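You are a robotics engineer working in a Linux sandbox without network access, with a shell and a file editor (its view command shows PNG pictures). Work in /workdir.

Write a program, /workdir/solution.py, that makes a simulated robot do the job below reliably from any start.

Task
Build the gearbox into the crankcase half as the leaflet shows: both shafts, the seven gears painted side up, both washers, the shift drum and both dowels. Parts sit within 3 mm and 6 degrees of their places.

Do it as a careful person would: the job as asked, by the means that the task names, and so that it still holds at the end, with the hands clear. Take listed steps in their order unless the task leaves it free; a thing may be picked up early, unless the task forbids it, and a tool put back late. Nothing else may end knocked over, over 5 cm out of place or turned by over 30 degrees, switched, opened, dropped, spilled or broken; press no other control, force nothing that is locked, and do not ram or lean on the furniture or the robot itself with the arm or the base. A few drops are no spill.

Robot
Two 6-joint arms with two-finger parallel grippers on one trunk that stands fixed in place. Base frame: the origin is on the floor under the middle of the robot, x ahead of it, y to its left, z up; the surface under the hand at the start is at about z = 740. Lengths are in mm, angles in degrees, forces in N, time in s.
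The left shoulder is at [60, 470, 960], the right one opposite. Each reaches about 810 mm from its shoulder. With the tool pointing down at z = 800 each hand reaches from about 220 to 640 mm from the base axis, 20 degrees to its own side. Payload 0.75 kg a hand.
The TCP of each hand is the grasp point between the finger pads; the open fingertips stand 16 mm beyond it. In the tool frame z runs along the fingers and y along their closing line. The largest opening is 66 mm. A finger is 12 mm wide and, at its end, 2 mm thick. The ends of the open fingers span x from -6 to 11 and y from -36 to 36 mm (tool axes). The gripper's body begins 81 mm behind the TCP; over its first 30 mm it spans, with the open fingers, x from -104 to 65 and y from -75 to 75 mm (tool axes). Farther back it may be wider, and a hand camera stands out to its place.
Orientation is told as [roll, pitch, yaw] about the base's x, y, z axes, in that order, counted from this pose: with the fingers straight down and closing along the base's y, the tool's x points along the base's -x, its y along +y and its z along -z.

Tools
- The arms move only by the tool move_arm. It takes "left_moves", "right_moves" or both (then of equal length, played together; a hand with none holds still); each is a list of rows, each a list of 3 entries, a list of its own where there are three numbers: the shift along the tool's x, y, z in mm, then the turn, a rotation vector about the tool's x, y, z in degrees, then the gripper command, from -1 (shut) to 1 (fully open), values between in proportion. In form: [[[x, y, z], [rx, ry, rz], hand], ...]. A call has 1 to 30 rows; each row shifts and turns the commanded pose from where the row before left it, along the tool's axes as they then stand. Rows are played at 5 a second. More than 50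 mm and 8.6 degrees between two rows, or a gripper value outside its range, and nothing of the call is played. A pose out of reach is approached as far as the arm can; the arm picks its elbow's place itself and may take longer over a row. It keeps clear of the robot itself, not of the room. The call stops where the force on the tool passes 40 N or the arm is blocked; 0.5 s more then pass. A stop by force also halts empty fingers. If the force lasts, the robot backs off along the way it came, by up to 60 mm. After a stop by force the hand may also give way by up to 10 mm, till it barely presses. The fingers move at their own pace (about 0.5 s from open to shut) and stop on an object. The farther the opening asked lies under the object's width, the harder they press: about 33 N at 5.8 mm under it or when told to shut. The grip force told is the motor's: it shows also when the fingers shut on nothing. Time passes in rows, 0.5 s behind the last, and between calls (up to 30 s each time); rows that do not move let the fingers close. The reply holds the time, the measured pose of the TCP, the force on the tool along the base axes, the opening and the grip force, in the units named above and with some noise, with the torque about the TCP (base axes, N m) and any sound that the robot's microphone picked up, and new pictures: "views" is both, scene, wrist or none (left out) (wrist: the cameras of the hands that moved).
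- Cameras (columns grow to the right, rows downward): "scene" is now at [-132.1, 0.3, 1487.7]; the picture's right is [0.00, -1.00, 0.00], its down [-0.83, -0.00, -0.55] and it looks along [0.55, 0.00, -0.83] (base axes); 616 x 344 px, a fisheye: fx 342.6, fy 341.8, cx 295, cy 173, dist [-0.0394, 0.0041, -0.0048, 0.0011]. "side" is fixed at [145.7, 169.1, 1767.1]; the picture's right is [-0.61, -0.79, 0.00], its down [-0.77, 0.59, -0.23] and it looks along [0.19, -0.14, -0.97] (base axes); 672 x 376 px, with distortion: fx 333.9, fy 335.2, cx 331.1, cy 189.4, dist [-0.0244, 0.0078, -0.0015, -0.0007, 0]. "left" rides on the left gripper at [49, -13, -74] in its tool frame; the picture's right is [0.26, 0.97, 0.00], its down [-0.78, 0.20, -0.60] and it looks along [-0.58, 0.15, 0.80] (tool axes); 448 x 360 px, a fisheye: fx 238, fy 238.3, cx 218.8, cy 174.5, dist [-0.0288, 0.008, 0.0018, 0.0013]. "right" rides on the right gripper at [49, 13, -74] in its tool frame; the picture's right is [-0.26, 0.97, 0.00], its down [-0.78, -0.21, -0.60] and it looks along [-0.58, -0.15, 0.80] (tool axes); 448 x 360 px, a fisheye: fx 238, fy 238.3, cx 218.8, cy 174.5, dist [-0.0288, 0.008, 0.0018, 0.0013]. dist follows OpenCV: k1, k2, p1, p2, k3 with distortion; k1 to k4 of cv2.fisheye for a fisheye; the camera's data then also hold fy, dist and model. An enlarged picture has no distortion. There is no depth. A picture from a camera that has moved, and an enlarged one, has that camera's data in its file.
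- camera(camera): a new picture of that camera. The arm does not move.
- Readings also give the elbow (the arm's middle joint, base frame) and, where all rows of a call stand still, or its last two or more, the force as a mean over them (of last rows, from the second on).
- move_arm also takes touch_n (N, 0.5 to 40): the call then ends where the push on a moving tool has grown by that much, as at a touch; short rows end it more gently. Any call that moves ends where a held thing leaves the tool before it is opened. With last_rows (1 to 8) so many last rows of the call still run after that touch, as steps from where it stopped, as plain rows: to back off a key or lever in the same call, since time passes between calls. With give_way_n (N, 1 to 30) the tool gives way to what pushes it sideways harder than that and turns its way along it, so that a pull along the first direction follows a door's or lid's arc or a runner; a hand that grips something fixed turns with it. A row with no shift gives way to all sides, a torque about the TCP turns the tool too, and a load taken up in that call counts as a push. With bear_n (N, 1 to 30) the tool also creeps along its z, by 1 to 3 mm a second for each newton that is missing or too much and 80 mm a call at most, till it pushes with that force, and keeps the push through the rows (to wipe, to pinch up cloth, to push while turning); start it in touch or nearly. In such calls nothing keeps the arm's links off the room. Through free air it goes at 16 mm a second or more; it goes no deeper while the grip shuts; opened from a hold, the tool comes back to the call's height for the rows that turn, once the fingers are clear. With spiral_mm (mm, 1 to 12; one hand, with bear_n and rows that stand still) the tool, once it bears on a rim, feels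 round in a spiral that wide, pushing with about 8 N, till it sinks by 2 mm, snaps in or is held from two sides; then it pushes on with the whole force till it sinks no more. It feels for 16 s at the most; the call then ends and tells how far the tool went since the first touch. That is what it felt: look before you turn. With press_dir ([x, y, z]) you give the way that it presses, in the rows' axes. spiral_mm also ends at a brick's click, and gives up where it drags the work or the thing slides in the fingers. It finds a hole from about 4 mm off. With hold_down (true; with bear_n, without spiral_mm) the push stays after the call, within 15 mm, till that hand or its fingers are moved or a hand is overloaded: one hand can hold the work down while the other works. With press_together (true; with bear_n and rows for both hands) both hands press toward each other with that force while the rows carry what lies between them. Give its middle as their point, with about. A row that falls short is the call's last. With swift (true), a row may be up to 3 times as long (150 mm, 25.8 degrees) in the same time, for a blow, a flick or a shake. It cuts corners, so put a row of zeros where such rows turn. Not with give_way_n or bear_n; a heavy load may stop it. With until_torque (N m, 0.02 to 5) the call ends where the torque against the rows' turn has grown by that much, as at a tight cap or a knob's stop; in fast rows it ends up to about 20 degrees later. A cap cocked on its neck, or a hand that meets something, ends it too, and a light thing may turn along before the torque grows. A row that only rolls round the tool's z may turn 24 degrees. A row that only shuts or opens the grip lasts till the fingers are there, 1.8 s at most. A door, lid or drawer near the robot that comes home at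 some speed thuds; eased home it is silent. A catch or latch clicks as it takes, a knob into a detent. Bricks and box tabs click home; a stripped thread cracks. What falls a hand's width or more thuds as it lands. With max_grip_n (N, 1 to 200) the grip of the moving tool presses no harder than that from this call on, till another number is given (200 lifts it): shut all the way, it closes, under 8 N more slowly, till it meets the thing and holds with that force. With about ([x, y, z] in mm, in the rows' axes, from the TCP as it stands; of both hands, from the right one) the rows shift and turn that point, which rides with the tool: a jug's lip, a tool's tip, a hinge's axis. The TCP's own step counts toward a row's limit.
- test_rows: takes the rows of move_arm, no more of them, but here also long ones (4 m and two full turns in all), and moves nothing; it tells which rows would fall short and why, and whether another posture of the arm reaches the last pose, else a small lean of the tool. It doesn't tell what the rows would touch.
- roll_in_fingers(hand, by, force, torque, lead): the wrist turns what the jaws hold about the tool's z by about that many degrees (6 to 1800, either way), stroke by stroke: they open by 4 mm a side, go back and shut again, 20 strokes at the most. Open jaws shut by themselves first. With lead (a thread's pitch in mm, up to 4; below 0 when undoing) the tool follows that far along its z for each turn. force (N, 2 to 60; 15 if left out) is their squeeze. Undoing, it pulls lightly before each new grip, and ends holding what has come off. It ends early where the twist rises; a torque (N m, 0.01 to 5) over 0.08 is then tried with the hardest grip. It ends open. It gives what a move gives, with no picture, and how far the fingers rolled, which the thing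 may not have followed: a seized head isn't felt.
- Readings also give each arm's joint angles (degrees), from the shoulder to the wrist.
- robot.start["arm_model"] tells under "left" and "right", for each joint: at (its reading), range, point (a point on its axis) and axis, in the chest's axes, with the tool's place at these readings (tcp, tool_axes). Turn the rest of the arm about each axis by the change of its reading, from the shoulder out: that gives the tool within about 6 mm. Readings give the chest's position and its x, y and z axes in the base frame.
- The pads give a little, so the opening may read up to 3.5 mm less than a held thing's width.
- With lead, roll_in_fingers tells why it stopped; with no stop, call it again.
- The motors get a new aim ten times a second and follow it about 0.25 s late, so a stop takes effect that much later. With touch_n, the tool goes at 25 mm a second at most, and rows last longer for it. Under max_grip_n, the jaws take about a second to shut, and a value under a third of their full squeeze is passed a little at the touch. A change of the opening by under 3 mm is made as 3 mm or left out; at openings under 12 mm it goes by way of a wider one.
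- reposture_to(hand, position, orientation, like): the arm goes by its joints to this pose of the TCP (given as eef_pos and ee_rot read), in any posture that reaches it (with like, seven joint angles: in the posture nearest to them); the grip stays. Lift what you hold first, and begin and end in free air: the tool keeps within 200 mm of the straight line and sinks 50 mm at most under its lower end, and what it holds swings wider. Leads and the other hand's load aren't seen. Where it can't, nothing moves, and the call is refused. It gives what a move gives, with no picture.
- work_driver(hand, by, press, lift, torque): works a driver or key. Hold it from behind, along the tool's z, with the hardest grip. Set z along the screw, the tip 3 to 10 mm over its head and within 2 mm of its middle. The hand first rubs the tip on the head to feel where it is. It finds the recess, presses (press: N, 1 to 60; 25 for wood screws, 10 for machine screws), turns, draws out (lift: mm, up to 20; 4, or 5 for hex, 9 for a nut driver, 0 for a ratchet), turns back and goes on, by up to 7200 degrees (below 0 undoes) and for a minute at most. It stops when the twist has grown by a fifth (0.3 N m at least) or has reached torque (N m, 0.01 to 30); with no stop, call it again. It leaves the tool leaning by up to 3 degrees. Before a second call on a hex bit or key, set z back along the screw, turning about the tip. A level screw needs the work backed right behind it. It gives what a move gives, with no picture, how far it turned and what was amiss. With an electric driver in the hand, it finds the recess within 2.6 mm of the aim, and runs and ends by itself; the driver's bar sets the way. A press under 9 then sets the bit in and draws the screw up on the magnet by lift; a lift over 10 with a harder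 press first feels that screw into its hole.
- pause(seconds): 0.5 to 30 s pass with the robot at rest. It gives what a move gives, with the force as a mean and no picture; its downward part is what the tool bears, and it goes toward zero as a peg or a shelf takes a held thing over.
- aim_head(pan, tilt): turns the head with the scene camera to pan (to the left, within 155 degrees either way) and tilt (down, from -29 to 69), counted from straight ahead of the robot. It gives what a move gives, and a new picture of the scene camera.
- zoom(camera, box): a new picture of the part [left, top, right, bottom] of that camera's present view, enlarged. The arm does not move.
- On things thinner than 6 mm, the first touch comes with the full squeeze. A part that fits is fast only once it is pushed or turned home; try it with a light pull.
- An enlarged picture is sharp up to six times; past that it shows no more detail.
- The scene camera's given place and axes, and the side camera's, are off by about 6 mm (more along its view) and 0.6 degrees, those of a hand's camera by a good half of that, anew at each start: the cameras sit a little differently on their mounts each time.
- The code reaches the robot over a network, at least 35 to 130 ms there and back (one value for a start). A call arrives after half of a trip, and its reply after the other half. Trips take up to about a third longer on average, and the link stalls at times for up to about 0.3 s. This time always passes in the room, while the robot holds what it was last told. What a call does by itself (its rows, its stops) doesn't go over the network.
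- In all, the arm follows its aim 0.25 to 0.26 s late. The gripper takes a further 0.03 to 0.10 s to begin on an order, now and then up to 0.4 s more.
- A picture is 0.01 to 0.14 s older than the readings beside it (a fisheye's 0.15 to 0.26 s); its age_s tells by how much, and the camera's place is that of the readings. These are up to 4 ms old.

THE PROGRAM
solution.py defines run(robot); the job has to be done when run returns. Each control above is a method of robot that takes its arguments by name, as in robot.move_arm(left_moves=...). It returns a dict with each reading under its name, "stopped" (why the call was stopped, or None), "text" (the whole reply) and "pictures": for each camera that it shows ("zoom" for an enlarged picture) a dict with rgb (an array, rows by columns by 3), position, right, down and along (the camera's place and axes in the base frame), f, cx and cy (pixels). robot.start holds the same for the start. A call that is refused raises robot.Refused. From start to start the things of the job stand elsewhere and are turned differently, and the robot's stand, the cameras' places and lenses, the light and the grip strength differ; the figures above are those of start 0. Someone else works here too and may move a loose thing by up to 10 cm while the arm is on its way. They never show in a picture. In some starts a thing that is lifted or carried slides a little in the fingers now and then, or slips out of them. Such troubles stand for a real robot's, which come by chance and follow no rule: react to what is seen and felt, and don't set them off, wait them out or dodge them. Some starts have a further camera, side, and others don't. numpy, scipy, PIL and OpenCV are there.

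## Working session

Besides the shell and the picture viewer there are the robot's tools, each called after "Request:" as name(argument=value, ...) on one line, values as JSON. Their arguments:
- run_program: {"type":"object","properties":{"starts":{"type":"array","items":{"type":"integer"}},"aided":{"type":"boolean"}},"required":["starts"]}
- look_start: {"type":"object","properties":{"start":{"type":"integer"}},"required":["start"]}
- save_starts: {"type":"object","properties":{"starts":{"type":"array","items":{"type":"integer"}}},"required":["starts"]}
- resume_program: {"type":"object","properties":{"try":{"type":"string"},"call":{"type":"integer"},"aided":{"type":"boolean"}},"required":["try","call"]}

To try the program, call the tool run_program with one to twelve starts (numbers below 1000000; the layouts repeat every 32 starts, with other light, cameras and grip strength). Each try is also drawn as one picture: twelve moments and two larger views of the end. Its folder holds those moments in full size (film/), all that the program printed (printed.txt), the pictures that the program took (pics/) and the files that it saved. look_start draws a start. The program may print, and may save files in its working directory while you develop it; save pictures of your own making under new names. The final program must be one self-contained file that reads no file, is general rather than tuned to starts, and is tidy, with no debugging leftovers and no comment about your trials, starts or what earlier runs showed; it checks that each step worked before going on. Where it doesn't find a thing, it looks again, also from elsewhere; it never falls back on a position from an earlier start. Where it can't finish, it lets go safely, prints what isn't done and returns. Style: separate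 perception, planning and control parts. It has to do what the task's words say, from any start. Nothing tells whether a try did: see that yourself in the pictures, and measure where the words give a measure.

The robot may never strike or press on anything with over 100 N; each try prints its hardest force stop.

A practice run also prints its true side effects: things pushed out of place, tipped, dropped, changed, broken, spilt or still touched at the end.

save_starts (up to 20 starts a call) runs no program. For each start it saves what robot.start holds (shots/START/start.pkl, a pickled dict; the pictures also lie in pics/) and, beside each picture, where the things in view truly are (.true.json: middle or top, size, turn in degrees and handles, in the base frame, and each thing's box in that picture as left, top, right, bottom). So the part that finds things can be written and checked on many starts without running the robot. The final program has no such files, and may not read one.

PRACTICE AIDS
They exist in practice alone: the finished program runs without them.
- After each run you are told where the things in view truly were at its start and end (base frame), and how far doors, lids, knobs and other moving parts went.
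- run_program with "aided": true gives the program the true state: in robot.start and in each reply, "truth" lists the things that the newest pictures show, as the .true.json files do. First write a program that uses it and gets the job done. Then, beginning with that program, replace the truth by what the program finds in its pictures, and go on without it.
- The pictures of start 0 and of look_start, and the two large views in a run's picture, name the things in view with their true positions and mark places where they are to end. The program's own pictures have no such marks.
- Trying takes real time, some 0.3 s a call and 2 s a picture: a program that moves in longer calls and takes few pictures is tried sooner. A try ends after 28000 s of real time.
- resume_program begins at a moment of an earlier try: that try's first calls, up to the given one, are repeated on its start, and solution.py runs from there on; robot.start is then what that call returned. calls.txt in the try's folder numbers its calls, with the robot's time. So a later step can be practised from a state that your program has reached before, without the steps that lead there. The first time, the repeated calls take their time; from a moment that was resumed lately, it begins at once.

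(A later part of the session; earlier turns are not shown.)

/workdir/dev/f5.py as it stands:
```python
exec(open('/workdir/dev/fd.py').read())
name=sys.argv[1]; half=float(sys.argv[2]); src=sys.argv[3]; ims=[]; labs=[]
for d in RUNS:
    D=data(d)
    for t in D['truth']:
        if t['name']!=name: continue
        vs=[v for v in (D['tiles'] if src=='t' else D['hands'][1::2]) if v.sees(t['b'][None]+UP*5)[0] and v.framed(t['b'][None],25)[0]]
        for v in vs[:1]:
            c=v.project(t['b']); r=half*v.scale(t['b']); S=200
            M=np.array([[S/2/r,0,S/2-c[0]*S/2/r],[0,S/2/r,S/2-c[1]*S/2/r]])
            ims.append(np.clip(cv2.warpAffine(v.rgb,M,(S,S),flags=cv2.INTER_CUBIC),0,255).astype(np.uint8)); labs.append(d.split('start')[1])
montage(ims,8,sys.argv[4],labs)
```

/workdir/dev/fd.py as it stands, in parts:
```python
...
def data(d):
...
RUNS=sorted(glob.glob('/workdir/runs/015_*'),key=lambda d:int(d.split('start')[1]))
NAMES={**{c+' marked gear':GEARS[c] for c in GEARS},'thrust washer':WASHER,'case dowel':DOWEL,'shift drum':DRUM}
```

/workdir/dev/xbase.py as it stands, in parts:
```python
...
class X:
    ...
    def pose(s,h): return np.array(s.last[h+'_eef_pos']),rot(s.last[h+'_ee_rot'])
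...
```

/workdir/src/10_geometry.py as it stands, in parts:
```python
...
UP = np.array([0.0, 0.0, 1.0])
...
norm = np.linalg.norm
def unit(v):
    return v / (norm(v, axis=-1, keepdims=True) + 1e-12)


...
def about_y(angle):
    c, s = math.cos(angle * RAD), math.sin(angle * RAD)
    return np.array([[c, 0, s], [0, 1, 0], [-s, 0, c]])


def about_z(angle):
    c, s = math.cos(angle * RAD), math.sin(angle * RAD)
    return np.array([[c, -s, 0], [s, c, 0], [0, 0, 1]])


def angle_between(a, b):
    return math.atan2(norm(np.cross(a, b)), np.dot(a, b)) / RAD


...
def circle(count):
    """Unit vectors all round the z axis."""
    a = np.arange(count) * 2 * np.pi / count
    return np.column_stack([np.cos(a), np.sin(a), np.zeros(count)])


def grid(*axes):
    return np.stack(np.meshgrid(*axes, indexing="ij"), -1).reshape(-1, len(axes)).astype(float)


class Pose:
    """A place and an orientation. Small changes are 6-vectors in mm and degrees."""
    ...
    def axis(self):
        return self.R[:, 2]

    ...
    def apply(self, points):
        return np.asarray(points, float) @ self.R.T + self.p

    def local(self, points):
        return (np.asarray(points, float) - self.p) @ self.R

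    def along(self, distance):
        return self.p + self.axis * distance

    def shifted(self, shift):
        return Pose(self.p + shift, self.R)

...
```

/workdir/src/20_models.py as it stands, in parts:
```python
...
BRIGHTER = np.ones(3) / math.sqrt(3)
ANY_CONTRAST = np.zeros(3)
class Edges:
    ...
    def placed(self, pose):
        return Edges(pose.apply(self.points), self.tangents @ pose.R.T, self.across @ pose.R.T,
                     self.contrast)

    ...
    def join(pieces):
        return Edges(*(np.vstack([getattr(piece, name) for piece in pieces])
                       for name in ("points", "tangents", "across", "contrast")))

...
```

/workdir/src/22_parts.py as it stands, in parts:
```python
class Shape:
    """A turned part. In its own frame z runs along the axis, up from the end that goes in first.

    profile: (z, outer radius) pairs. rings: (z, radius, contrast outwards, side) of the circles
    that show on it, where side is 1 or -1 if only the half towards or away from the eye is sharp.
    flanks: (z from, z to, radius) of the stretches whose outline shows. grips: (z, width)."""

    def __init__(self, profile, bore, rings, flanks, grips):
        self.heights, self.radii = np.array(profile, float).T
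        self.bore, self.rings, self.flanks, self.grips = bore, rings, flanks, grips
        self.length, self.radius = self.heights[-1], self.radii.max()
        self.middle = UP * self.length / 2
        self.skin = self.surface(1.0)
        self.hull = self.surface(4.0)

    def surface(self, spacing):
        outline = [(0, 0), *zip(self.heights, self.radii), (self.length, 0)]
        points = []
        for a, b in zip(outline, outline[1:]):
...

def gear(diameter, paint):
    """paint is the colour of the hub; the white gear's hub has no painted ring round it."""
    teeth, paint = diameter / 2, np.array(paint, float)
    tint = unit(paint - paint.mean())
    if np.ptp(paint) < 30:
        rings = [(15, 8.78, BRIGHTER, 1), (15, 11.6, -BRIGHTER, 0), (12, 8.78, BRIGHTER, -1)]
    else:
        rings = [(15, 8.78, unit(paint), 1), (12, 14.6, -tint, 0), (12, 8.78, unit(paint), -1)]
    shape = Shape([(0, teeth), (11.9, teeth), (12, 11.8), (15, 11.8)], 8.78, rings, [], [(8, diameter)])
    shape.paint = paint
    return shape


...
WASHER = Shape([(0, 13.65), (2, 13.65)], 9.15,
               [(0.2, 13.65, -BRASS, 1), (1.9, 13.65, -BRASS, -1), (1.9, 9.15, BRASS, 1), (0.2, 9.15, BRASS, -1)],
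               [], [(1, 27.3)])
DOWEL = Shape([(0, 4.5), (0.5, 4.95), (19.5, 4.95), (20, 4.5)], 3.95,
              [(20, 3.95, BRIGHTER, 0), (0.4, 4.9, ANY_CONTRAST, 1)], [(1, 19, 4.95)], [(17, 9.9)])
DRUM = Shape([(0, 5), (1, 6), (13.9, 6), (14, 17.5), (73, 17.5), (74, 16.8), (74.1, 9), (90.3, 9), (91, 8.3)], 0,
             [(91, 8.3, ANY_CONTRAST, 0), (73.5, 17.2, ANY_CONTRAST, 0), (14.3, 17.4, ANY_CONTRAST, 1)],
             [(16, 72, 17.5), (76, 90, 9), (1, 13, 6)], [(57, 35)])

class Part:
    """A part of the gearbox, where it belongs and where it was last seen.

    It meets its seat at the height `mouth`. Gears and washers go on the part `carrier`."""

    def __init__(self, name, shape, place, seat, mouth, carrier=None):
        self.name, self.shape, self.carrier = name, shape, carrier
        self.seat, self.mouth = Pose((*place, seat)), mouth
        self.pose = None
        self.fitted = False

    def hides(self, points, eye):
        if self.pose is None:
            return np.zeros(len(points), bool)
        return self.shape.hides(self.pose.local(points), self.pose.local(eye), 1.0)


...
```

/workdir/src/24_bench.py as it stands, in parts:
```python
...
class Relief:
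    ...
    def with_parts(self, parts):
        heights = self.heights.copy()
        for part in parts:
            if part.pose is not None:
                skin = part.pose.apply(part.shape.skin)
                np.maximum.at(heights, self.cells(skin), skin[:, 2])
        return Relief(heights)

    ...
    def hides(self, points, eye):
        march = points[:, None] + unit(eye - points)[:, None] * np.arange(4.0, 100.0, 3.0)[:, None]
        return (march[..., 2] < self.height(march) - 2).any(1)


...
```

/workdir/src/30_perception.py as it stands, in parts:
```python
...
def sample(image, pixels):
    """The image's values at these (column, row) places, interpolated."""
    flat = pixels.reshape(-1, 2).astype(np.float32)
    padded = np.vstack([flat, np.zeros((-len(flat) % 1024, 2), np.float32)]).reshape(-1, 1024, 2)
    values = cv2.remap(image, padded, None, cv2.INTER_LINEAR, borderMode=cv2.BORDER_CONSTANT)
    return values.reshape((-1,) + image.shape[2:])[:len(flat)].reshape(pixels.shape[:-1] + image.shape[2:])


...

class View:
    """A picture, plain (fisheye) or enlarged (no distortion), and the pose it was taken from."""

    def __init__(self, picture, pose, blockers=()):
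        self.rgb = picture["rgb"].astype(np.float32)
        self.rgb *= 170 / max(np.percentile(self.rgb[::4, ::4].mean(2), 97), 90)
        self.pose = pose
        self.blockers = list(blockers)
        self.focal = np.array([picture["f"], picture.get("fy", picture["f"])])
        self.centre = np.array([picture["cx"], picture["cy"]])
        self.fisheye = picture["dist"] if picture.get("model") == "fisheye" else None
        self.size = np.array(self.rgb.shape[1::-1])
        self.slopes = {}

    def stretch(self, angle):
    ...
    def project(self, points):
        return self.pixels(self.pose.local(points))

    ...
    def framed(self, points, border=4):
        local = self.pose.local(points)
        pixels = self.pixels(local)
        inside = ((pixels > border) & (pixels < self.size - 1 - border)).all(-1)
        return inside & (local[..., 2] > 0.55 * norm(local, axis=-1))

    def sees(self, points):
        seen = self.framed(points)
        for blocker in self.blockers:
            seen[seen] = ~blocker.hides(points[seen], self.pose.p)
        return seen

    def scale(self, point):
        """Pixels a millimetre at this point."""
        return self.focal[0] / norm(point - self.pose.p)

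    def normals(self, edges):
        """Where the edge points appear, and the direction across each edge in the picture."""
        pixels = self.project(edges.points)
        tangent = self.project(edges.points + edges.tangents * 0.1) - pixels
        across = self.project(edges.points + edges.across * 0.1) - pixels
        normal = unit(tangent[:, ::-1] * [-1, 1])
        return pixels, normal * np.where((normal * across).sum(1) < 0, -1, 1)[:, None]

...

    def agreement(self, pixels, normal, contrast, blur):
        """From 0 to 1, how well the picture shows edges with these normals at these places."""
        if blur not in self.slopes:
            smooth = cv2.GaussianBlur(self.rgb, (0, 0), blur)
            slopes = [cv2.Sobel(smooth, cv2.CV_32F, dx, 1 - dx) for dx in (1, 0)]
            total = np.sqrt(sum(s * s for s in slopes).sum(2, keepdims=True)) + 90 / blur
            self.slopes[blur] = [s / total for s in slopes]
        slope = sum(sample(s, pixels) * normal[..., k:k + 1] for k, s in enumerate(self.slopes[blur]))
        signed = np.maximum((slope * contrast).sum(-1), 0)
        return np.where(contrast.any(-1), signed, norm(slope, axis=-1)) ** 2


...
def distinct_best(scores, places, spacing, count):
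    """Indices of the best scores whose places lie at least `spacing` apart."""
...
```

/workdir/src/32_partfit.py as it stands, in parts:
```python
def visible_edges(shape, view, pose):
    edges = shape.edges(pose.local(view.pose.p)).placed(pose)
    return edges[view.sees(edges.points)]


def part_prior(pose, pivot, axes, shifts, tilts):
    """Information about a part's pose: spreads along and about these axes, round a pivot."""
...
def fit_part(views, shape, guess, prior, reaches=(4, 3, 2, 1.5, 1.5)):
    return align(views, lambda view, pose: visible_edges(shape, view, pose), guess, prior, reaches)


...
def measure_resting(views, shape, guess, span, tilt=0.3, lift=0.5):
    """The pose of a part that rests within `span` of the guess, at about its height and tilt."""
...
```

View /workdir/view/a.png

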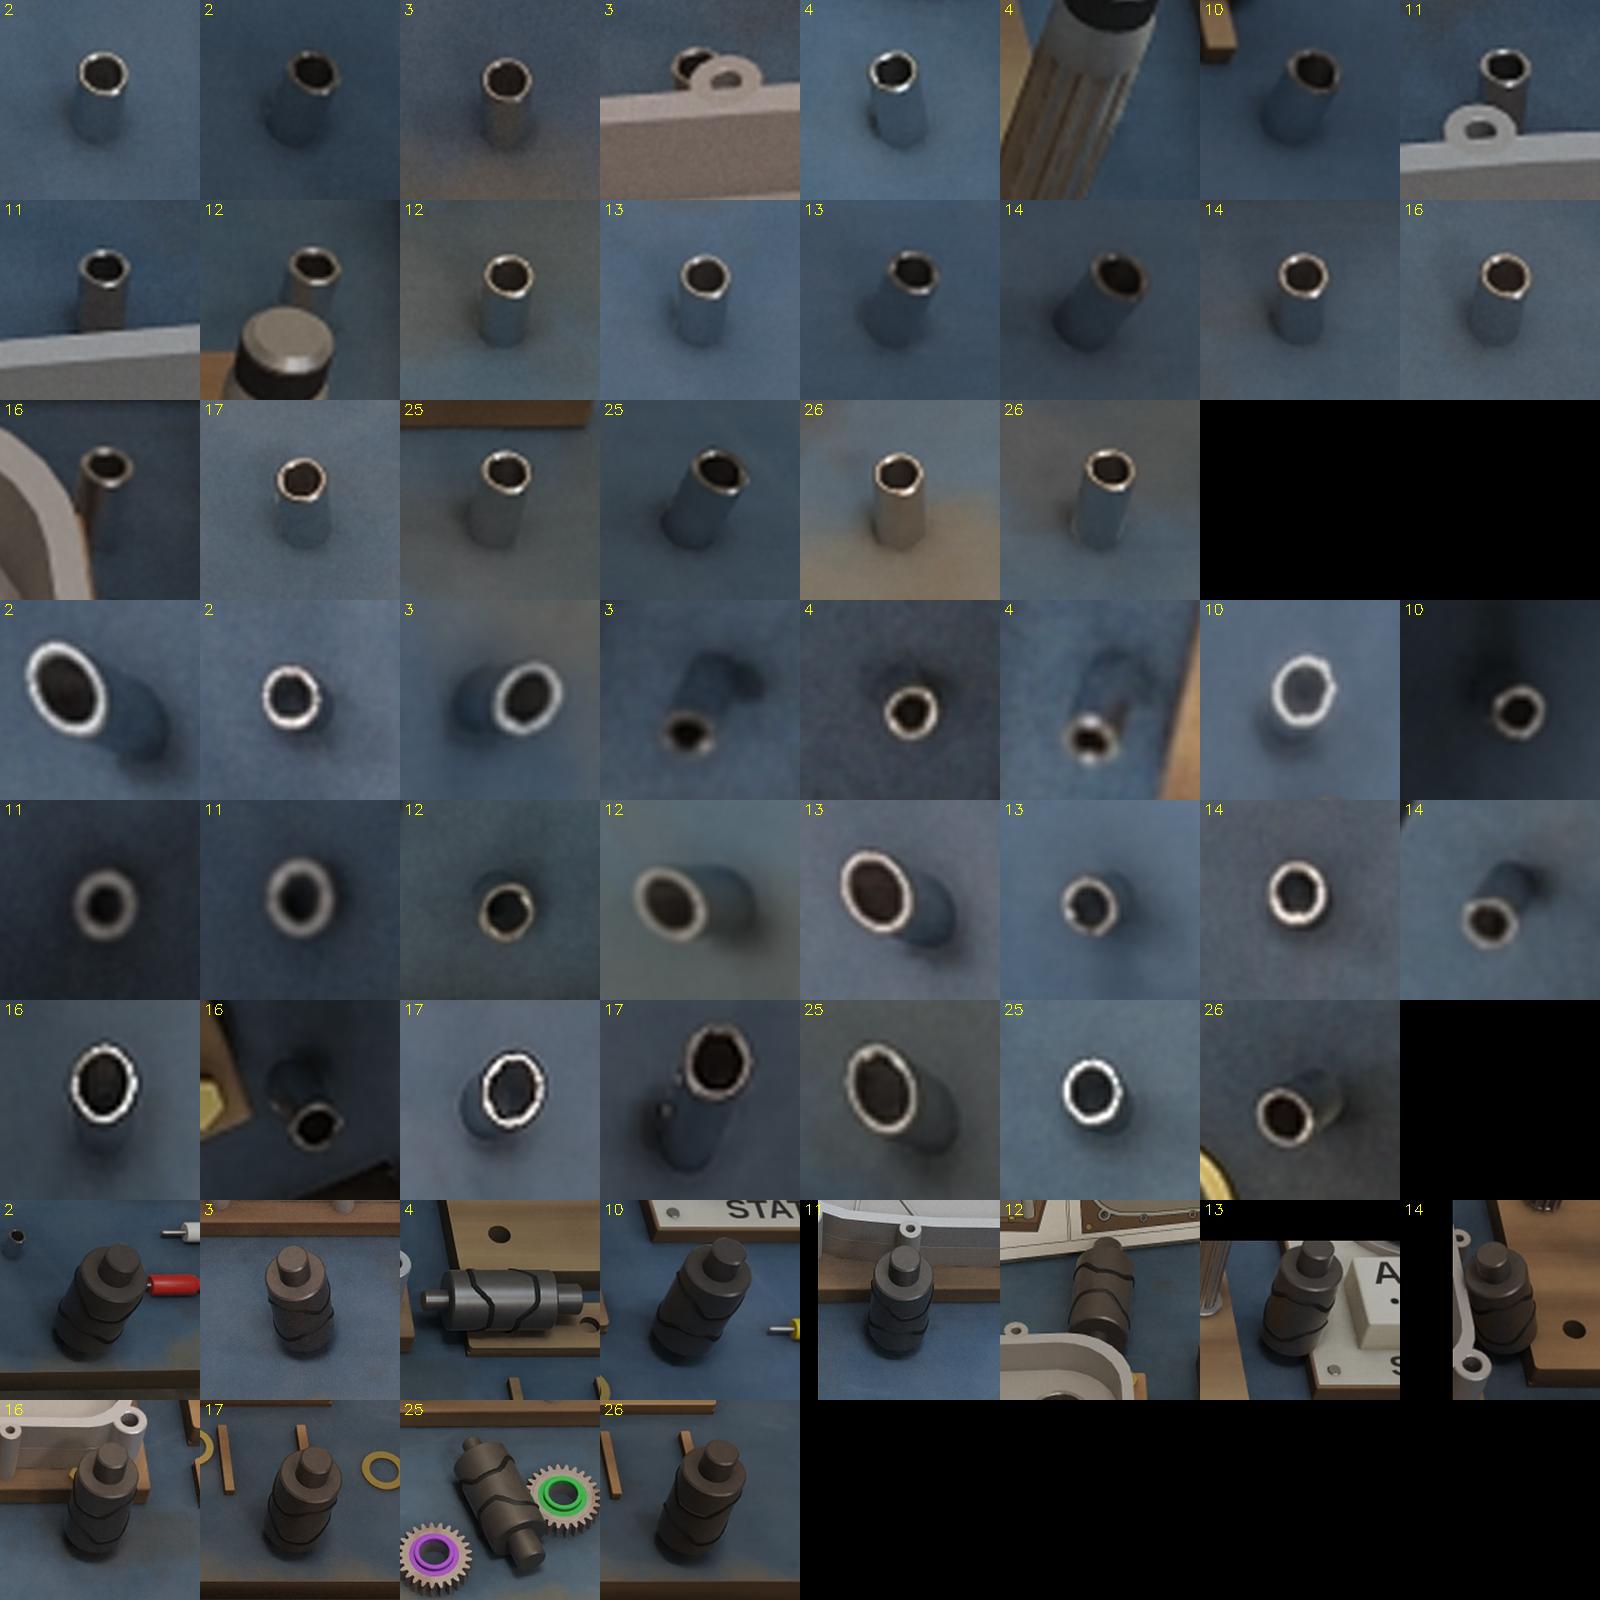

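```bash
cd /workdir; cat > dev/f6.py <<'E'
exec(open('/workdir/dev/fd.py').read())
from collections import defaultdict
C=defaultdict(list)
def feat(c):
    l=np.log(c+12); return np.stack([l[...,0]-l[...,2], l[...,1]-(l[...,0]+l[...,2])/2, l.mean(-1)],-1)
for d in RUNS:
    D=data(d)
    for kind,vs in (('t',D['tiles']),('h',D['hands'][1::2])):
      for v in vs:
        pts=np.array([[-40,-60,781.],[40,0,781],[-30,-90,781],[30,-30,781]]); s=v.sees(pts)
        if s.any(): C['case',kind].append(feat(sample(v.rgb,v.project(pts[s]))).mean(0))
        pts=grid([-170,-120],[-100,0,100,200],[740]); s=v.sees(pts)
        if s.sum()>2: C['mat',kind].append(np.median(feat(sample(v.rgb,v.project(pts[s]))),0))
        pts=grid([10,50],[-170,-200],[760]); s=v.sees(pts)
        if s.sum()>2: C['wood',kind].append(np.median(feat(sample(v.rgb,v.project(pts[s]))),0))
        for t in D['truth']:
            shape=NAMES.get(t['name'])
            if shape is None or t['tilt']>5 or not v.sees(t['b'][None]+UP*5)[0] or not v.framed(t['b'][None],25)[0]: continue
            p=Pose([*t['b'][:2],t['foot_top_z'][0]]); f=measure_resting([v],shape,p,3); p=f.pose
            if f.share<0.4: continue
            rings={DRUM:[(30,17.5),(45,17.5),(60,17.5),(74,13),(91,4)],WASHER:[(2,11.4)],DOWEL:[(20,2)]}.get(shape,[(15,10.3)])
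            pts=np.vstack([circle(16)*r+UP*z for z,r in rings]); pts=pts[~shape.hides(pts,p.local(v.pose.p),-0.35)]
            pts=p.apply(pts); pts=pts[v.sees(pts)]
            if len(pts)>4: C[t['name'],kind].append(np.median(feat(sample(v.rgb,v.project(pts))),0))
            if shape is DOWEL: C['dowel ring',kind].append(np.median(feat(sample(v.rgb,v.project(p.apply(circle(16)*4.5+UP*20)))),0))
for k in sorted(C):
    a=np.array(C[k]); print(f'{k[0]:20s}',k[1],len(a),'med',np.median(a,0),'min',a.min(0),'max',a.max(0))
E
python3 dev/f6.py
```

```text
blue marked gear     h 21 med [-0.92 -0.06  4.74] min [-1.18 -0.08  4.47] max [-0.61  0.01  5.09]
blue marked gear     t 17 med [-1.11  0.02  4.89] min [-1.22 -0.01  4.67] max [-0.95  0.06  4.97]
case                 h 37 med [ 0.09 -0.    5.18] min [-0.02 -0.01  4.93] max [0.21 0.03 5.22]
case                 t 30 med [0.13 0.   5.04] min [-0.03 -0.02  4.94] max [0.17 0.02 5.19]
case dowel           h 29 med [ 0.07 -0.01  3.73] min [-0.12 -0.04  2.96] max [0.32 0.02 4.93]
case dowel           t 22 med [ 0.15 -0.01  3.71] min [ 0.01 -0.05  3.33] max [0.25 0.01 4.34]
dowel ring           h 29 med [ 0.01 -0.    4.77] min [-0.18 -0.02  4.02] max [0.1  0.02 5.24]
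dowel ring           t 22 med [0.06 0.01 4.81] min [-0.06 -0.02  4.33] max [0.17 0.02 5.01]
green marked gear    h 21 med [-0.09  0.63  4.64] min [-0.23  0.44  4.45] max [-0.01  0.72  4.93]
green marked gear    t 15 med [-0.15  0.79  4.77] min [-0.31  0.71  4.5 ] max [-0.11  0.82  4.84]
mat                  h 25 med [-0.23  0.    4.65] min [-0.37 -0.02  4.38] max [-0.12  0.03  4.97]
mat                  t 24 med [-0.24  0.01  4.68] min [-0.41 -0.03  4.46] max [0.04 0.03 4.77]
orange marked gear   h 15 med [1.08 0.08 4.95] min [0.84 0.05 4.52] max [1.44 0.19 5.35]
orange marked gear   t 15 med [1.43 0.26 4.93] min [1.23 0.22 4.65] max [1.64 0.3  4.99]
purple marked gear   h 15 med [-0.13 -0.55  5.  ] min [-0.24 -0.65  4.77] max [-0.03 -0.38  5.15]
purple marked gear   t 13 med [-0.12 -0.64  5.04] min [-0.23 -0.67  4.83] max [-0.04 -0.59  5.13]
red marked gear      h 17 med [ 1.07 -0.43  4.6 ] min [ 0.66 -0.5   4.09] max [ 1.17 -0.31  4.83]
red marked gear      t 13 med [ 1.36 -0.51  4.42] min [ 1.22 -0.53  4.37] max [ 1.42 -0.48  4.65]
shift drum           h 10 med [ 0.08 -0.01  4.55] min [ 0.   -0.02  3.97] max [ 0.16 -0.01  5.18]
shift drum           t 10 med [ 0.12 -0.01  4.29] min [ 0.05 -0.03  4.16] max [ 0.25 -0.    4.52]
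thrust washer        h 21 med [0.41 0.16 5.28] min [-0.06 -0.    4.89] max [0.8  0.24 5.64]
thrust washer        t 24 med [0.75 0.22 4.77] min [0.58 0.19 4.61] max [0.83 0.24 5.04]
white marked gear    h 19 med [0.06 0.   5.41] min [-0.03 -0.01  5.26] max [0.11 0.02 5.78]
white marked gear    t 15 med [0.05 0.   5.52] min [-0.07 -0.01  5.32] max [0.11 0.02 5.57]
wood                 h 27 med [0.55 0.02 4.67] min [0.42 0.   4.27] max [0.65 0.05 4.83]
wood                 t 31 med [0.56 0.02 4.59] min [ 0.41 -0.01  4.48] max [0.63 0.05 4.8 ]
yellow marked gear   h 24 med [1.12 0.47 4.95] min [0.89 0.38 4.75] max [1.53 0.57 5.12]
yellow marked gear   t 20 med [1.63 0.74 4.94] min [1.37 0.62 4.7 ] max [1.86 0.79 5.03]
```

```bash
cd /workdir; sed -i 's/^def feat(c):/def feat(c):\n    h=cv2.cvtColor(c.reshape(1,-1,3).astype(np.float32),cv2.COLOR_RGB2HSV)[0]; h[:,0]=(h[:,0]+30)%360-30; h[:,1]*=100; return h/' dev/f6.py; python3 dev/f6.py | sed 's/\.[0-9]*//g; s/  */ /g'
```

```text
blue marked gear h 21 med [220 65 168] min [216 48 139] max [222 74 220]
blue marked gear t 17 med [217 70 217] min [214 64 173] max [218 74 231]
case h 37 med [ 30 9 171] min [ 13 0 131] max [276 20 183]
case t 30 med [ 31 13 151 ] min [ 17 0 129] max [193 17 181]
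case dowel h 29 med [28 15 33] min [7 3 9] max [229 44 132 ]
case dowel t 22 med [23 19 32 ] min [12 4 18] max [66 28 65]
dowel ring h 29 med [ 50 5 112] min [11 1 49 ] max [251 17 180]
dowel ring t 22 med [ 39 8 119 ] min [18 2 66] max [212 17 150]
green marked gear h 21 med [125 53 146] min [121 39 123] max [132 60 215 ]
green marked gear t 15 med [127 61 184 ] min [125 59 143] max [133 65 190]
mat h 25 med [210 22 105] min [201 13 76 ] max [216 34 147]
mat t 24 med [209 24 110] min [113 16 81] max [212 37 127]
orange marked gear h 15 med [ 27 69 210] min [ 22 59 169] max [ 33 81 330]
orange marked gear t 15 med [ 31 80 241] min [ 29 74 188] max [ 35 85 266]
purple marked gear h 15 med [284 48 182] min [276 36 134] max [295 57 202]
purple marked gear t 13 med [286 53 192] min [275 49 157] max [295 56 207]
red marked gear h 17 med [ 3 70 179] min [ 1 51 114] max [ 4 76 252]
red marked gear t 13 med [ 3 79 178] min [ 2 75 165] max [ 4 80 229 ]
shift drum h 10 med [24 10 88] min [14 3 43] max [238 17 174]
shift drum t 10 med [25 13 66] min [16 8 56] max [33 25 91]
thrust washer h 21 med [ 49 35 211] min [ 41 0 163] max [199 58 271]
thrust washer t 24 med [ 44 56 142] min [ 40 46 118] max [ 53 61 189]
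white marked gear h 19 med [ 34 5 220] min [ 10 0 183] max [205 11 323]
white marked gear t 15 med [ 42 5 238] min [ 21 0 194] max [192 11 264]
wood h 27 med [ 28 46 126] min [26 37 77] max [ 30 52 152]
wood t 31 med [ 28 47 117] min [ 25 36 100] max [ 33 50 149]
yellow marked gear h 24 med [ 50 71 201] min [ 46 62 187] max [ 57 83 260]
yellow marked gear t 20 med [ 52 85 230] min [ 50 78 181] max [ 58 89 260]
```

```bash
cd /workdir; python3 - <<'E'
s=open('src/22_parts.py').read()
s=s.replace('''class Shape:
    """A turned part. In its own frame z runs along the axis, up from the end that goes in first.

    profile: (z, outer radius) pairs. rings: (z, radius, contrast outwards, side) of the circles
    that show on it, where side is 1 or -1 if only the half towards or away from the eye is sharp.
    flanks: (z from, z to, radius) of the stretches whose outline shows. grips: (z, width)."""

    def __init__(self, profile, bore, rings, flanks, grips):
        self.heights, self.radii = np.array(profile, float).T
        self.bore, self.rings, self.flanks, self.grips = bore, rings, flanks, grips
''','''@dataclass(frozen=True)
class Colour:
    """A range of hues (degrees), of saturations (per cent) and of brightness (a View's own scale)."""
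    hue: tuple = (0, 360)
    saturation: tuple = (0, 100)
    brightness: tuple = (0, 1000)

    def shows(self, hsv):
        hue, saturation, brightness = np.moveaxis(hsv, -1, 0)
        return (((hue - self.hue[0]) % 360 <= self.hue[1] - self.hue[0])
                & (saturation * 100 >= self.saturation[0]) & (saturation * 100 <= self.saturation[1])
                & (brightness >= self.brightness[0]) & (brightness <= self.brightness[1]))


WHITE = Colour(saturation=(0, 18), brightness=(160, 1000))
STEEL = (Colour(saturation=(0, 10)), Colour((-20, 70), (0, 33)))


class Shape:
    """A turned part. In its own frame z runs along the axis, up from the end that goes in first.

    profile: (z, outer radius) pairs. rings: (z, radius, contrast outwards, side) of the circles
    that show on it, where side is 1 or -1 if only the half towards or away from the eye is sharp.
    flanks: (z from, z to, radius) of the stretches whose outline shows. grips: (z, width).
    marks: (z, radius) of circles on it that have one of its colours."""

    def __init__(self, profile, bore, rings, flanks, grips, marks, colours):
        self.heights, self.radii = np.array(profile, float).T
        self.bore, self.rings, self.flanks, self.grips, self.colours = bore, rings, flanks, grips, colours
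        self.marks = np.vstack([circle(12) * radius + UP * z for z, radius in marks])
''')
a=s.index('def gear(diameter'); b=s.index('class Part:')
s=s[:a]+'''def gear(diameter, paint, colour):
    """paint is the hub's red, green and blue; the white gear's hub has no painted ring round it."""
    teeth, paint = diameter / 2, np.array(paint, float)
    if colour is WHITE:
        rings = [(15, 8.78, BRIGHTER, 1), (15, 11.6, -BRIGHTER, 0), (12, 8.78, BRIGHTER, -1)]
    else:
        rings = [(15, 8.78, unit(paint), 1), (12, 14.6, -unit(paint - paint.mean()), 0), (12, 8.78, unit(paint), -1)]
    return Shape([(0, teeth), (11.9, teeth), (12, 11.8), (15, 11.8)], 8.78, rings, [], [(8, diameter)],
                 [(15, 10.3)], (colour,))


BRASS = unit(np.array([0.8, 0.6, -1.0]))
WARMER = unit(np.array([1.0, 0.6, 0.1]))
GEARS = {"red": gear(56, (190, 40, 30), Colour((-15, 13), (38, 100))),
         "yellow": gear(49, (215, 185, 30), Colour((41, 70), (48, 100))),
         "green": gear(42, (35, 135, 50), Colour((95, 160), (28, 100))),
         "blue": gear(36, (45, 100, 205), Colour((205, 235), (44, 100), (110, 1000))),
         "white": gear(27, (200, 200, 200), WHITE),
         "orange": gear(34, (215, 115, 30), Colour((14, 40), (50, 100), (120, 1000))),
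         "purple": gear(41, (120, 55, 160), Colour((255, 315), (25, 100)))}
MAIN_SHAFT = Shape(
    [(0, 6), (1.5, 7.5), (15.9, 7.5), (16, 10.3), (33, 10.3), (33.1, 8.5), (87, 8.5), (89, 7.5),
     (116.5, 7.5), (118, 6)], 0,
    [(118, 5.95, ANY_CONTRAST, 1), (116.4, 7.55, ANY_CONTRAST, 0), (112, 7.6, BRIGHTER, 1),
     (100, 7.65, -BRIGHTER, 1), (32.5, 10.2, ANY_CONTRAST, 1)],
    [(36, 85, 8.45), (91, 116, 7.6), (2, 15, 7.5)], [(47, 17), (62, 17), (78, 17)],
    [(118, 3), (106, 7.5), (94, 7.5)], STEEL)
COUNTERSHAFT = Shape(
    [(0, 6), (1.5, 7.5), (15.9, 7.5), (16, 12.5), (18, 12.5), (18.1, 8.5), (87, 8.5), (89, 7.5),
     (100.5, 7.5), (102, 6)], 0,
    [(102, 5.95, ANY_CONTRAST, 1), (100.4, 7.55, ANY_CONTRAST, -1), (99.5, 7.6, -BRIGHTER, 1),
     (92, 7.65, BRIGHTER, 1), (18, 12.3, ANY_CONTRAST, 0)],
    [(21, 85, 8.45), (91, 99, 7.6), (2, 15, 7.5)], [(45, 17), (60, 17), (76, 17)],
    [(102, 3), (96, 7.5), (18, 10.5)], STEEL)
WASHER = Shape(
    [(0, 13.65), (2, 13.65)], 9.15,
    [(0.2, 13.65, -BRASS, 1), (1.9, 13.65, -BRASS, -1), (1.9, 9.15, BRASS, 1), (0.2, 9.15, BRASS, -1)],
    [], [(1, 27.3)], [(2, 11.4)], (Colour((36, 70), (8, 70)), Colour(saturation=(0, 25), brightness=(190, 1000))))
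DOWEL = Shape(
    [(0, 4.5), (0.5, 4.95), (19.5, 4.95), (20, 4.5)], 3.95,
    [(20, 3.95, BRIGHTER, 0), (20, 4.95, -WARMER, 0)], [(1, 19, 4.95)], [(17, 9.9)],
    [(20, 4.2)], STEEL)
DRUM = Shape(
    [(0, 5), (1, 6), (13.9, 6), (14, 17.5), (73, 17.5), (74, 16.8), (74.1, 9), (90.3, 9), (91, 8.3)], 0,
    [(91, 8.3, ANY_CONTRAST, 0), (73.5, 17.2, ANY_CONTRAST, 0), (14.3, 17.4, ANY_CONTRAST, 1)],
    [(16, 72, 17.5), (76, 90, 9), (1, 13, 6)], [(57, 35)],
    [(20, 17.5), (36, 17.5), (52, 17.5), (68, 17.5), (74.1, 13), (84, 9), (91, 5)], STEEL)


'''+s[b:]
open('src/22_parts.py','w').write(s)
s=open('src/30_perception.py').read()
s=s.replace('''        self.slopes = {}
''','''        self.slopes, self.tints = {}, {}
''')
s=s.replace('''    def agreement(self, pixels, normal, contrast, blur):''','''    def tint(self, colours):
        """A picture that is 1 where one of these colours shows, else 0."""
        if colours not in self.tints:
            hsv = cv2.cvtColor(cv2.GaussianBlur(self.rgb, (0, 0), 0.6), cv2.COLOR_RGB2HSV)
            self.tints[colours] = np.any([colour.shows(hsv) for colour in colours], 0).astype(np.float32)
        return self.tints[colours]

    def agreement(self, pixels, normal, contrast, blur):''')
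s=s.replace("+ 90 / blur\n","+ FLOOR / blur\n").replace("class View:","FLOOR=90\nclass View:")
open('src/30_perception.py','w').write(s)
E
cat > src/34_finder.py <<'E'
def leanings(tilts, step):
    """Turns of a part whose axis leans by each of these angles, in directions all round."""
    return [about_z(way) @ about_y(tilt) for tilt in tilts for way in range(0, 360 if tilt % 180 else 1, step)]


def lowered(relief, shape, R, places):
    """Where a part with this turn comes to rest when its middle is lowered over these places."""
    hull = (shape.hull - shape.middle) @ R.T
    hull = hull[np.argsort(hull[:, 2])]
    underside = hull[np.unique(np.round(hull[:, :2] / 5), axis=0, return_index=True)[1]]
    heights = (relief.height(places[:, None] + underside, -2) - underside[:, 2]).max(1)
    return places * [1, 1, 0] + UP * heights[:, None] - R @ shape.middle


def facing_marks(shape, view, pose):
    return shape.marks[~shape.hides(shape.marks, pose.local(view.pose.p), -0.35)]


def sweep(view, relief, shape, R, places, spacing):
    """The part's origin over each of these places, with this turn, and how well the view shows it there."""
    origins = lowered(relief, shape, R, places)
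    middle = Pose(np.median(origins, 0), R)
    marks = facing_marks(shape, view, middle) @ R.T
    if len(marks) == 0:
        return origins, np.zeros(len(origins))
    scores = sample(view.tint(shape.colours), view.project(origins[:, None] + marks)).mean(1)
    scores[scores < 0.4] = 0
    if scores.any():
        edges = shape.edges(middle.local(view.pose.p)).placed(Pose(R=R))
        edges = edges[::max(1, len(edges) // 45)]
        normal = view.normals(edges.placed(Pose(middle.p)))[1]
        pixels = view.project(origins[scores > 0, None] + edges.points)
        blur = max(1, round(view.scale(middle.p) * spacing * 0.5))
        scores[scores > 0] *= view.agreement(pixels, normal, edges.contrast, blur).mean(1)
    return origins, scores


def candidates(view, relief, shape, turns, places, spacing, count):
    """The poses in which the view most likely shows the part, resting over one of these places."""
    height = np.ptp((shape.hull @ turns[0].T)[:, 2])
    tops = places * [1, 1, 0] + UP * (relief.height(places, -2) + max(height / 2, height - 20))[:, None]
    tops = tops[view.framed(tops)]
    if len(tops) == 0:
        return []
    window = (int(3 * shape.radius * view.scale(tops.mean(0))) + 3,) * 2
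    tops = tops[sample(cv2.blur(view.tint(shape.colours), window), view.project(tops)) > 0.04]
    tops = tops[view.sees(tops + UP * min(height / 2, 20))]
    cell_of = np.unique(np.floor(tops[:, :2] / 45), axis=0, return_inverse=True)[1]
    scores, poses = [], []
    for cell in np.unique(cell_of):
        for R in turns:
            origins, score = sweep(view, relief, shape, R, tops[cell_of == cell], spacing)
            for k in distinct_best(np.where(score > 0, score, -np.inf), origins, 6, 2):
                scores.append(score[k])
                poses.append(Pose(origins[k], R))
    ends = np.array([[*pose.p, *pose.along(max(shape.length, 20))] for pose in poses])
    return [poses[k] for k in distinct_best(scores, ends, 7, count)] if poses else []


def fit_resting(view, relief, shape, pose):
    """Fits the part to the view, keeping it on what it rests on."""
    lean = 0.3 if abs(pose.axis[2]) > 0.999 else 6
    for reaches in ((5, 3, 2), (2, 1.5, 1.5)):
        prior = part_prior(pose, pose.apply(shape.middle), np.eye(3), (5, 5, 1), (lean, lean, 6))
        fit = fit_part([view], shape, pose, prior, reaches)
        middle = fit.pose.apply(shape.middle)
        ray, sink = middle - view.pose.p, lowered(relief, shape, fit.pose.R, middle[None])[0, 2] - fit.pose.p[2]
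        pose = fit.pose.shifted(ray * np.clip(sink, -6, 6) / ray[2])
    fit.pose = pose
    return fit


def likeness(view, shape, pose):
    """From 0 to 1, how surely the view shows the part in this pose, by its edges and its colour."""
    edges, marks = visible_edges(shape, view, pose), pose.apply(facing_marks(shape, view, pose))
    marks = marks[view.sees(marks)]
    if len(edges) < 3 or len(marks) == 0:
        return 0.0
    pixels, normal = view.normals(edges)
    coarseness = max(1, view.scale(pose.p) / 2.5)
    near = pixels + normal * (np.array([-0.7, 0, 0.7]) * coarseness)[:, None, None]
    agreement = view.agreement(near, normal, edges.contrast, min(2, round(coarseness))).max(0)
    return np.clip((agreement - 0.2) / 0.3, 0, 1).sum() / (len(edges) + 12) * sample(view.tint(shape.colours), view.project(marks)).mean()
E
cat > dev/f4.py <<'E'
exec(open('/workdir/dev/fd.py').read())
FLOOR=float(sys.argv[1]); src=sys.argv[2]; pat=sys.argv[3]
from multiprocessing import Pool
def one(d):
    D=data(d); lines=[]
    parts=[]
    for t in D['truth']:
        if 'shaft' in t['name'] or 'gear' in t['name'] and 'leaf' not in t['name']:
            p=Part('',NAMES.get(t['name'],MAIN_SHAFT if 'main' in t['name'] else COUNTERSHAFT),(0,0),0,0); p.pose=Pose([*t['b'][:2],t['foot_top_z'][0]]); parts.append(p)
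    views=D['tiles'] if src=='t' else D['hands'][1::2]
    for name,shape in NAMES.items():
        if not re.search(pat,name): continue
        relief=D['bench'].with_parts(parts if 'gear' not in name else parts[:2])
        for v in views: v.blockers=[b for b in v.blockers if isinstance(b,Fingers)]+[relief]+parts[:2]
        t0=time.time(); sp=1.0 if shape is DOWEL else 2.5 if shape is DRUM else 2.0
        places=grid(np.arange(-213,165,sp),np.arange(-360,298,sp),[0]); places=places[relief.height(places,-2)<(762 if shape is not DOWEL else 745)]
        out=[]
        for turns in [[np.eye(3)]]+([leanings([22],45)] if shape is WASHER else [leanings([90],12),leanings([18],45)] if shape is DRUM and len(sys.argv)>4 else []):
          for v in views:
            for p in candidates(v,relief,shape,turns,places,sp,3):
                f=fit_resting(v,relief,shape,p)
                e,k=min((norm(t['b']-f.pose.apply(shape.middle)),k) for k,t in enumerate(D['truth']) if t['name']==name)
                out.append((likeness(v,shape,f.pose),f.share,e,k,angle_between(f.pose.axis,UP)))
        out.sort(reverse=True)
        good=[next((o for o in out if o[3]==k and o[2]<8),(0,0,0,0,0))+(t['tilt'],) for k,t in enumerate(D['truth']) if t['name']==name]
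        bad=[o for o in out if o[2]>=8][:1]
        lines.append(f"{name[:3] if 'gear' in name else name.split()[-1]}({time.time()-t0:.0f}s) "+' '.join(f"{a:.2f}/{s:.2f}"+(f'[e{e:.0f} {tl:.0f}:{tt}]' if tt or tl>2 or e>3 else '') for a,s,e,k,tl,tt in good)+''.join(f' x{a:.2f}/{s:.2f}' for a,s,*_ in bad))
    return d.split('start')[1]+': '+' | '.join(lines)
with Pool(2) as P:
    for l in P.imap(one,RUNS): print(l)
E
export OMP_NUM_THREADS=1; time python3 dev/f4.py 40 t 'red|blue|white|oran|wash|dowel|drum'
```

```text
2: red(0s) 0.80/0.85 x0.02/0.13 | blu(0s) 0.84/0.82 | whi(1s) 0.87/0.89 x0.20/0.14 | ora(0s) 0.88/0.85 | washer(2s) 0.53/0.75[e1 2:0] 0.24/0.84[e1 31:30] x0.07/0.15 | dowel(1s) 0.73/0.73 0.41/0.48 x0.34/0.33 | drum(1s) 0.49/0.57 x0.41/0.28
3: red(0s) 0.84/0.85 | blu(0s) 0.82/0.84 | whi(1s) 0.87/0.88 x0.20/0.13 | ora(0s) 0.87/0.87 x0.02/0.09 | washer(1s) 0.13/0.88 0.51/0.91 x0.10/0.51 | dowel(1s) 0.69/0.74 0.51/0.66 x0.34/0.24 | drum(1s) 0.63/0.59 x0.36/0.20
4: red(0s) 0.81/0.82 x0.03/0.14 | blu(0s) 0.83/0.82 | whi(0s) 0.87/0.86 x0.19/0.12 | ora(0s) 0.87/0.87 | washer(2s) 0.58/0.79 0.64/0.69 x0.09/0.40 | dowel(1s) 0.73/0.64 0.00/0.00 x0.37/0.30 | drum(1s) 0.00/0.00[e0 0:90] x0.36/0.33
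10: red(0s) 0.79/0.85 x0.03/0.14 | blu(0s) 0.81/0.85 | whi(0s) 0.87/0.86 x0.17/0.09 | ora(0s) 0.81/0.74 x0.78/0.59 | washer(1s) 0.51/0.88 0.15/0.84[e1 2:0] x0.16/0.84 | dowel(1s) 0.41/0.58 0.00/0.00 x0.36/0.33 | drum(1s) 0.45/0.59 x0.38/0.31
11: red(0s) 0.78/0.80 x0.03/0.13 | blu(0s) 0.82/0.80 | whi(0s) 0.87/0.89 x0.20/0.14 | ora(0s) 0.87/0.88 | washer(1s) 0.59/0.76 0.30/0.68[e0 23:22] x0.08/0.47 | dowel(1s) 0.72/0.72 0.65/0.72 x0.36/0.31 | drum(1s) 0.00/0.00 x0.45/0.37
12: red(0s) 0.80/0.87 x0.03/0.15 | blu(0s) 0.84/0.82 | whi(0s) 0.87/0.90 x0.20/0.15 | ora(0s) 0.87/0.87 x0.10/0.16 | washer(2s) 0.52/0.85 0.68/0.79 x0.13/0.37 | dowel(1s) 0.67/0.63 0.70/0.73 x0.33/0.32 | drum(1s) 0.00/0.00[e0 0:90] x0.37/0.37
13: red(0s) 0.82/0.82 x0.03/0.15 | blu(0s) 0.82/0.84 | whi(0s) 0.87/0.89 x0.35/0.25 | ora(0s) 0.87/0.87 x0.01/0.09 | washer(1s) 0.00/0.48[e4 0:17] 0.58/0.91 x0.12/0.52 | dowel(1s) 0.74/0.70 0.47/0.50 x0.33/0.29 | drum(1s) 0.71/0.59 x0.43/0.31
14: red(0s) 0.80/0.88 x0.03/0.09 | blu(0s) 0.84/0.77 | whi(1s) 0.87/0.88 x0.20/0.11 | ora(0s) 0.87/0.83 x0.05/0.14 | washer(1s) 0.61/0.91 0.71/0.83 x0.05/0.38 | dowel(1s) 0.40/0.48 0.73/0.67 x0.35/0.31 | drum(1s) 0.00/0.00[e0 0:19] x0.39/0.36
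16: red(0s) 0.80/0.86 x0.03/0.14 | blu(0s) 0.82/0.83 x0.24/0.15 | whi(0s) 0.87/0.85 x0.20/0.17 | ora(0s) 0.88/0.86 x0.17/0.15 | washer(1s) 0.00/0.53[e4 0:18] 0.61/0.79 x0.08/0.45 | dowel(1s) 0.73/0.63 0.67/0.56 x0.67/0.48 | drum(1s) 0.57/0.57 x0.35/0.23
17: red(0s) 0.81/0.87 x0.03/0.12 | blu(0s) 0.83/0.82 | whi(0s) 0.87/0.88 x0.17/0.14 | ora(0s) 0.88/0.86 x0.14/0.16 | washer(1s) 0.48/0.72 0.62/0.76 x0.09/0.44 | dowel(1s) 0.75/0.64 0.39/0.42 x0.33/0.31 | drum(1s) 0.58/0.55 x0.38/0.33
25: red(0s) 0.79/0.85 x0.03/0.13 | blu(0s) 0.80/0.82 | whi(0s) 0.87/0.86 x0.33/0.30 | ora(0s) 0.86/0.88 x0.01/0.08 | washer(2s) 0.00/0.55[e5 0:18] 0.57/0.68 x0.09/0.15 | dowel(1s) 0.70/0.62 0.51/0.61 x0.30/0.24 | drum(1s) 0.00/0.00[e0 0:90] x0.40/0.33
26: red(0s) 0.81/0.86 x0.03/0.16 | blu(0s) 0.79/0.82 | whi(0s) 0.87/0.85 x0.19/0.11 | ora(0s) 0.87/0.89 x0.34/0.27 | washer(1s) 0.54/0.62 0.68/0.67 x0.05/0.42 | dowel(1s) 0.77/0.81 0.75/0.61 x0.37/0.31 | drum(1s) 0.56/0.63 x0.37/0.39
real	0m31.409s
user	0m59.612s
sys	0m1.351s
```

```bash
cd /workdir; python3 dev/f5.py "thrust washer" 22 t a.png; python3 dev/f5.py "thrust washer" 22 h b.png; python3 - <<'E'
import cv2,numpy as np
cv2.imwrite('/workdir/view/a.png',np.vstack([cv2.imread('/workdir/view/'+n+'.png') for n in 'ab']))
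E
```

```text
(no output)
```

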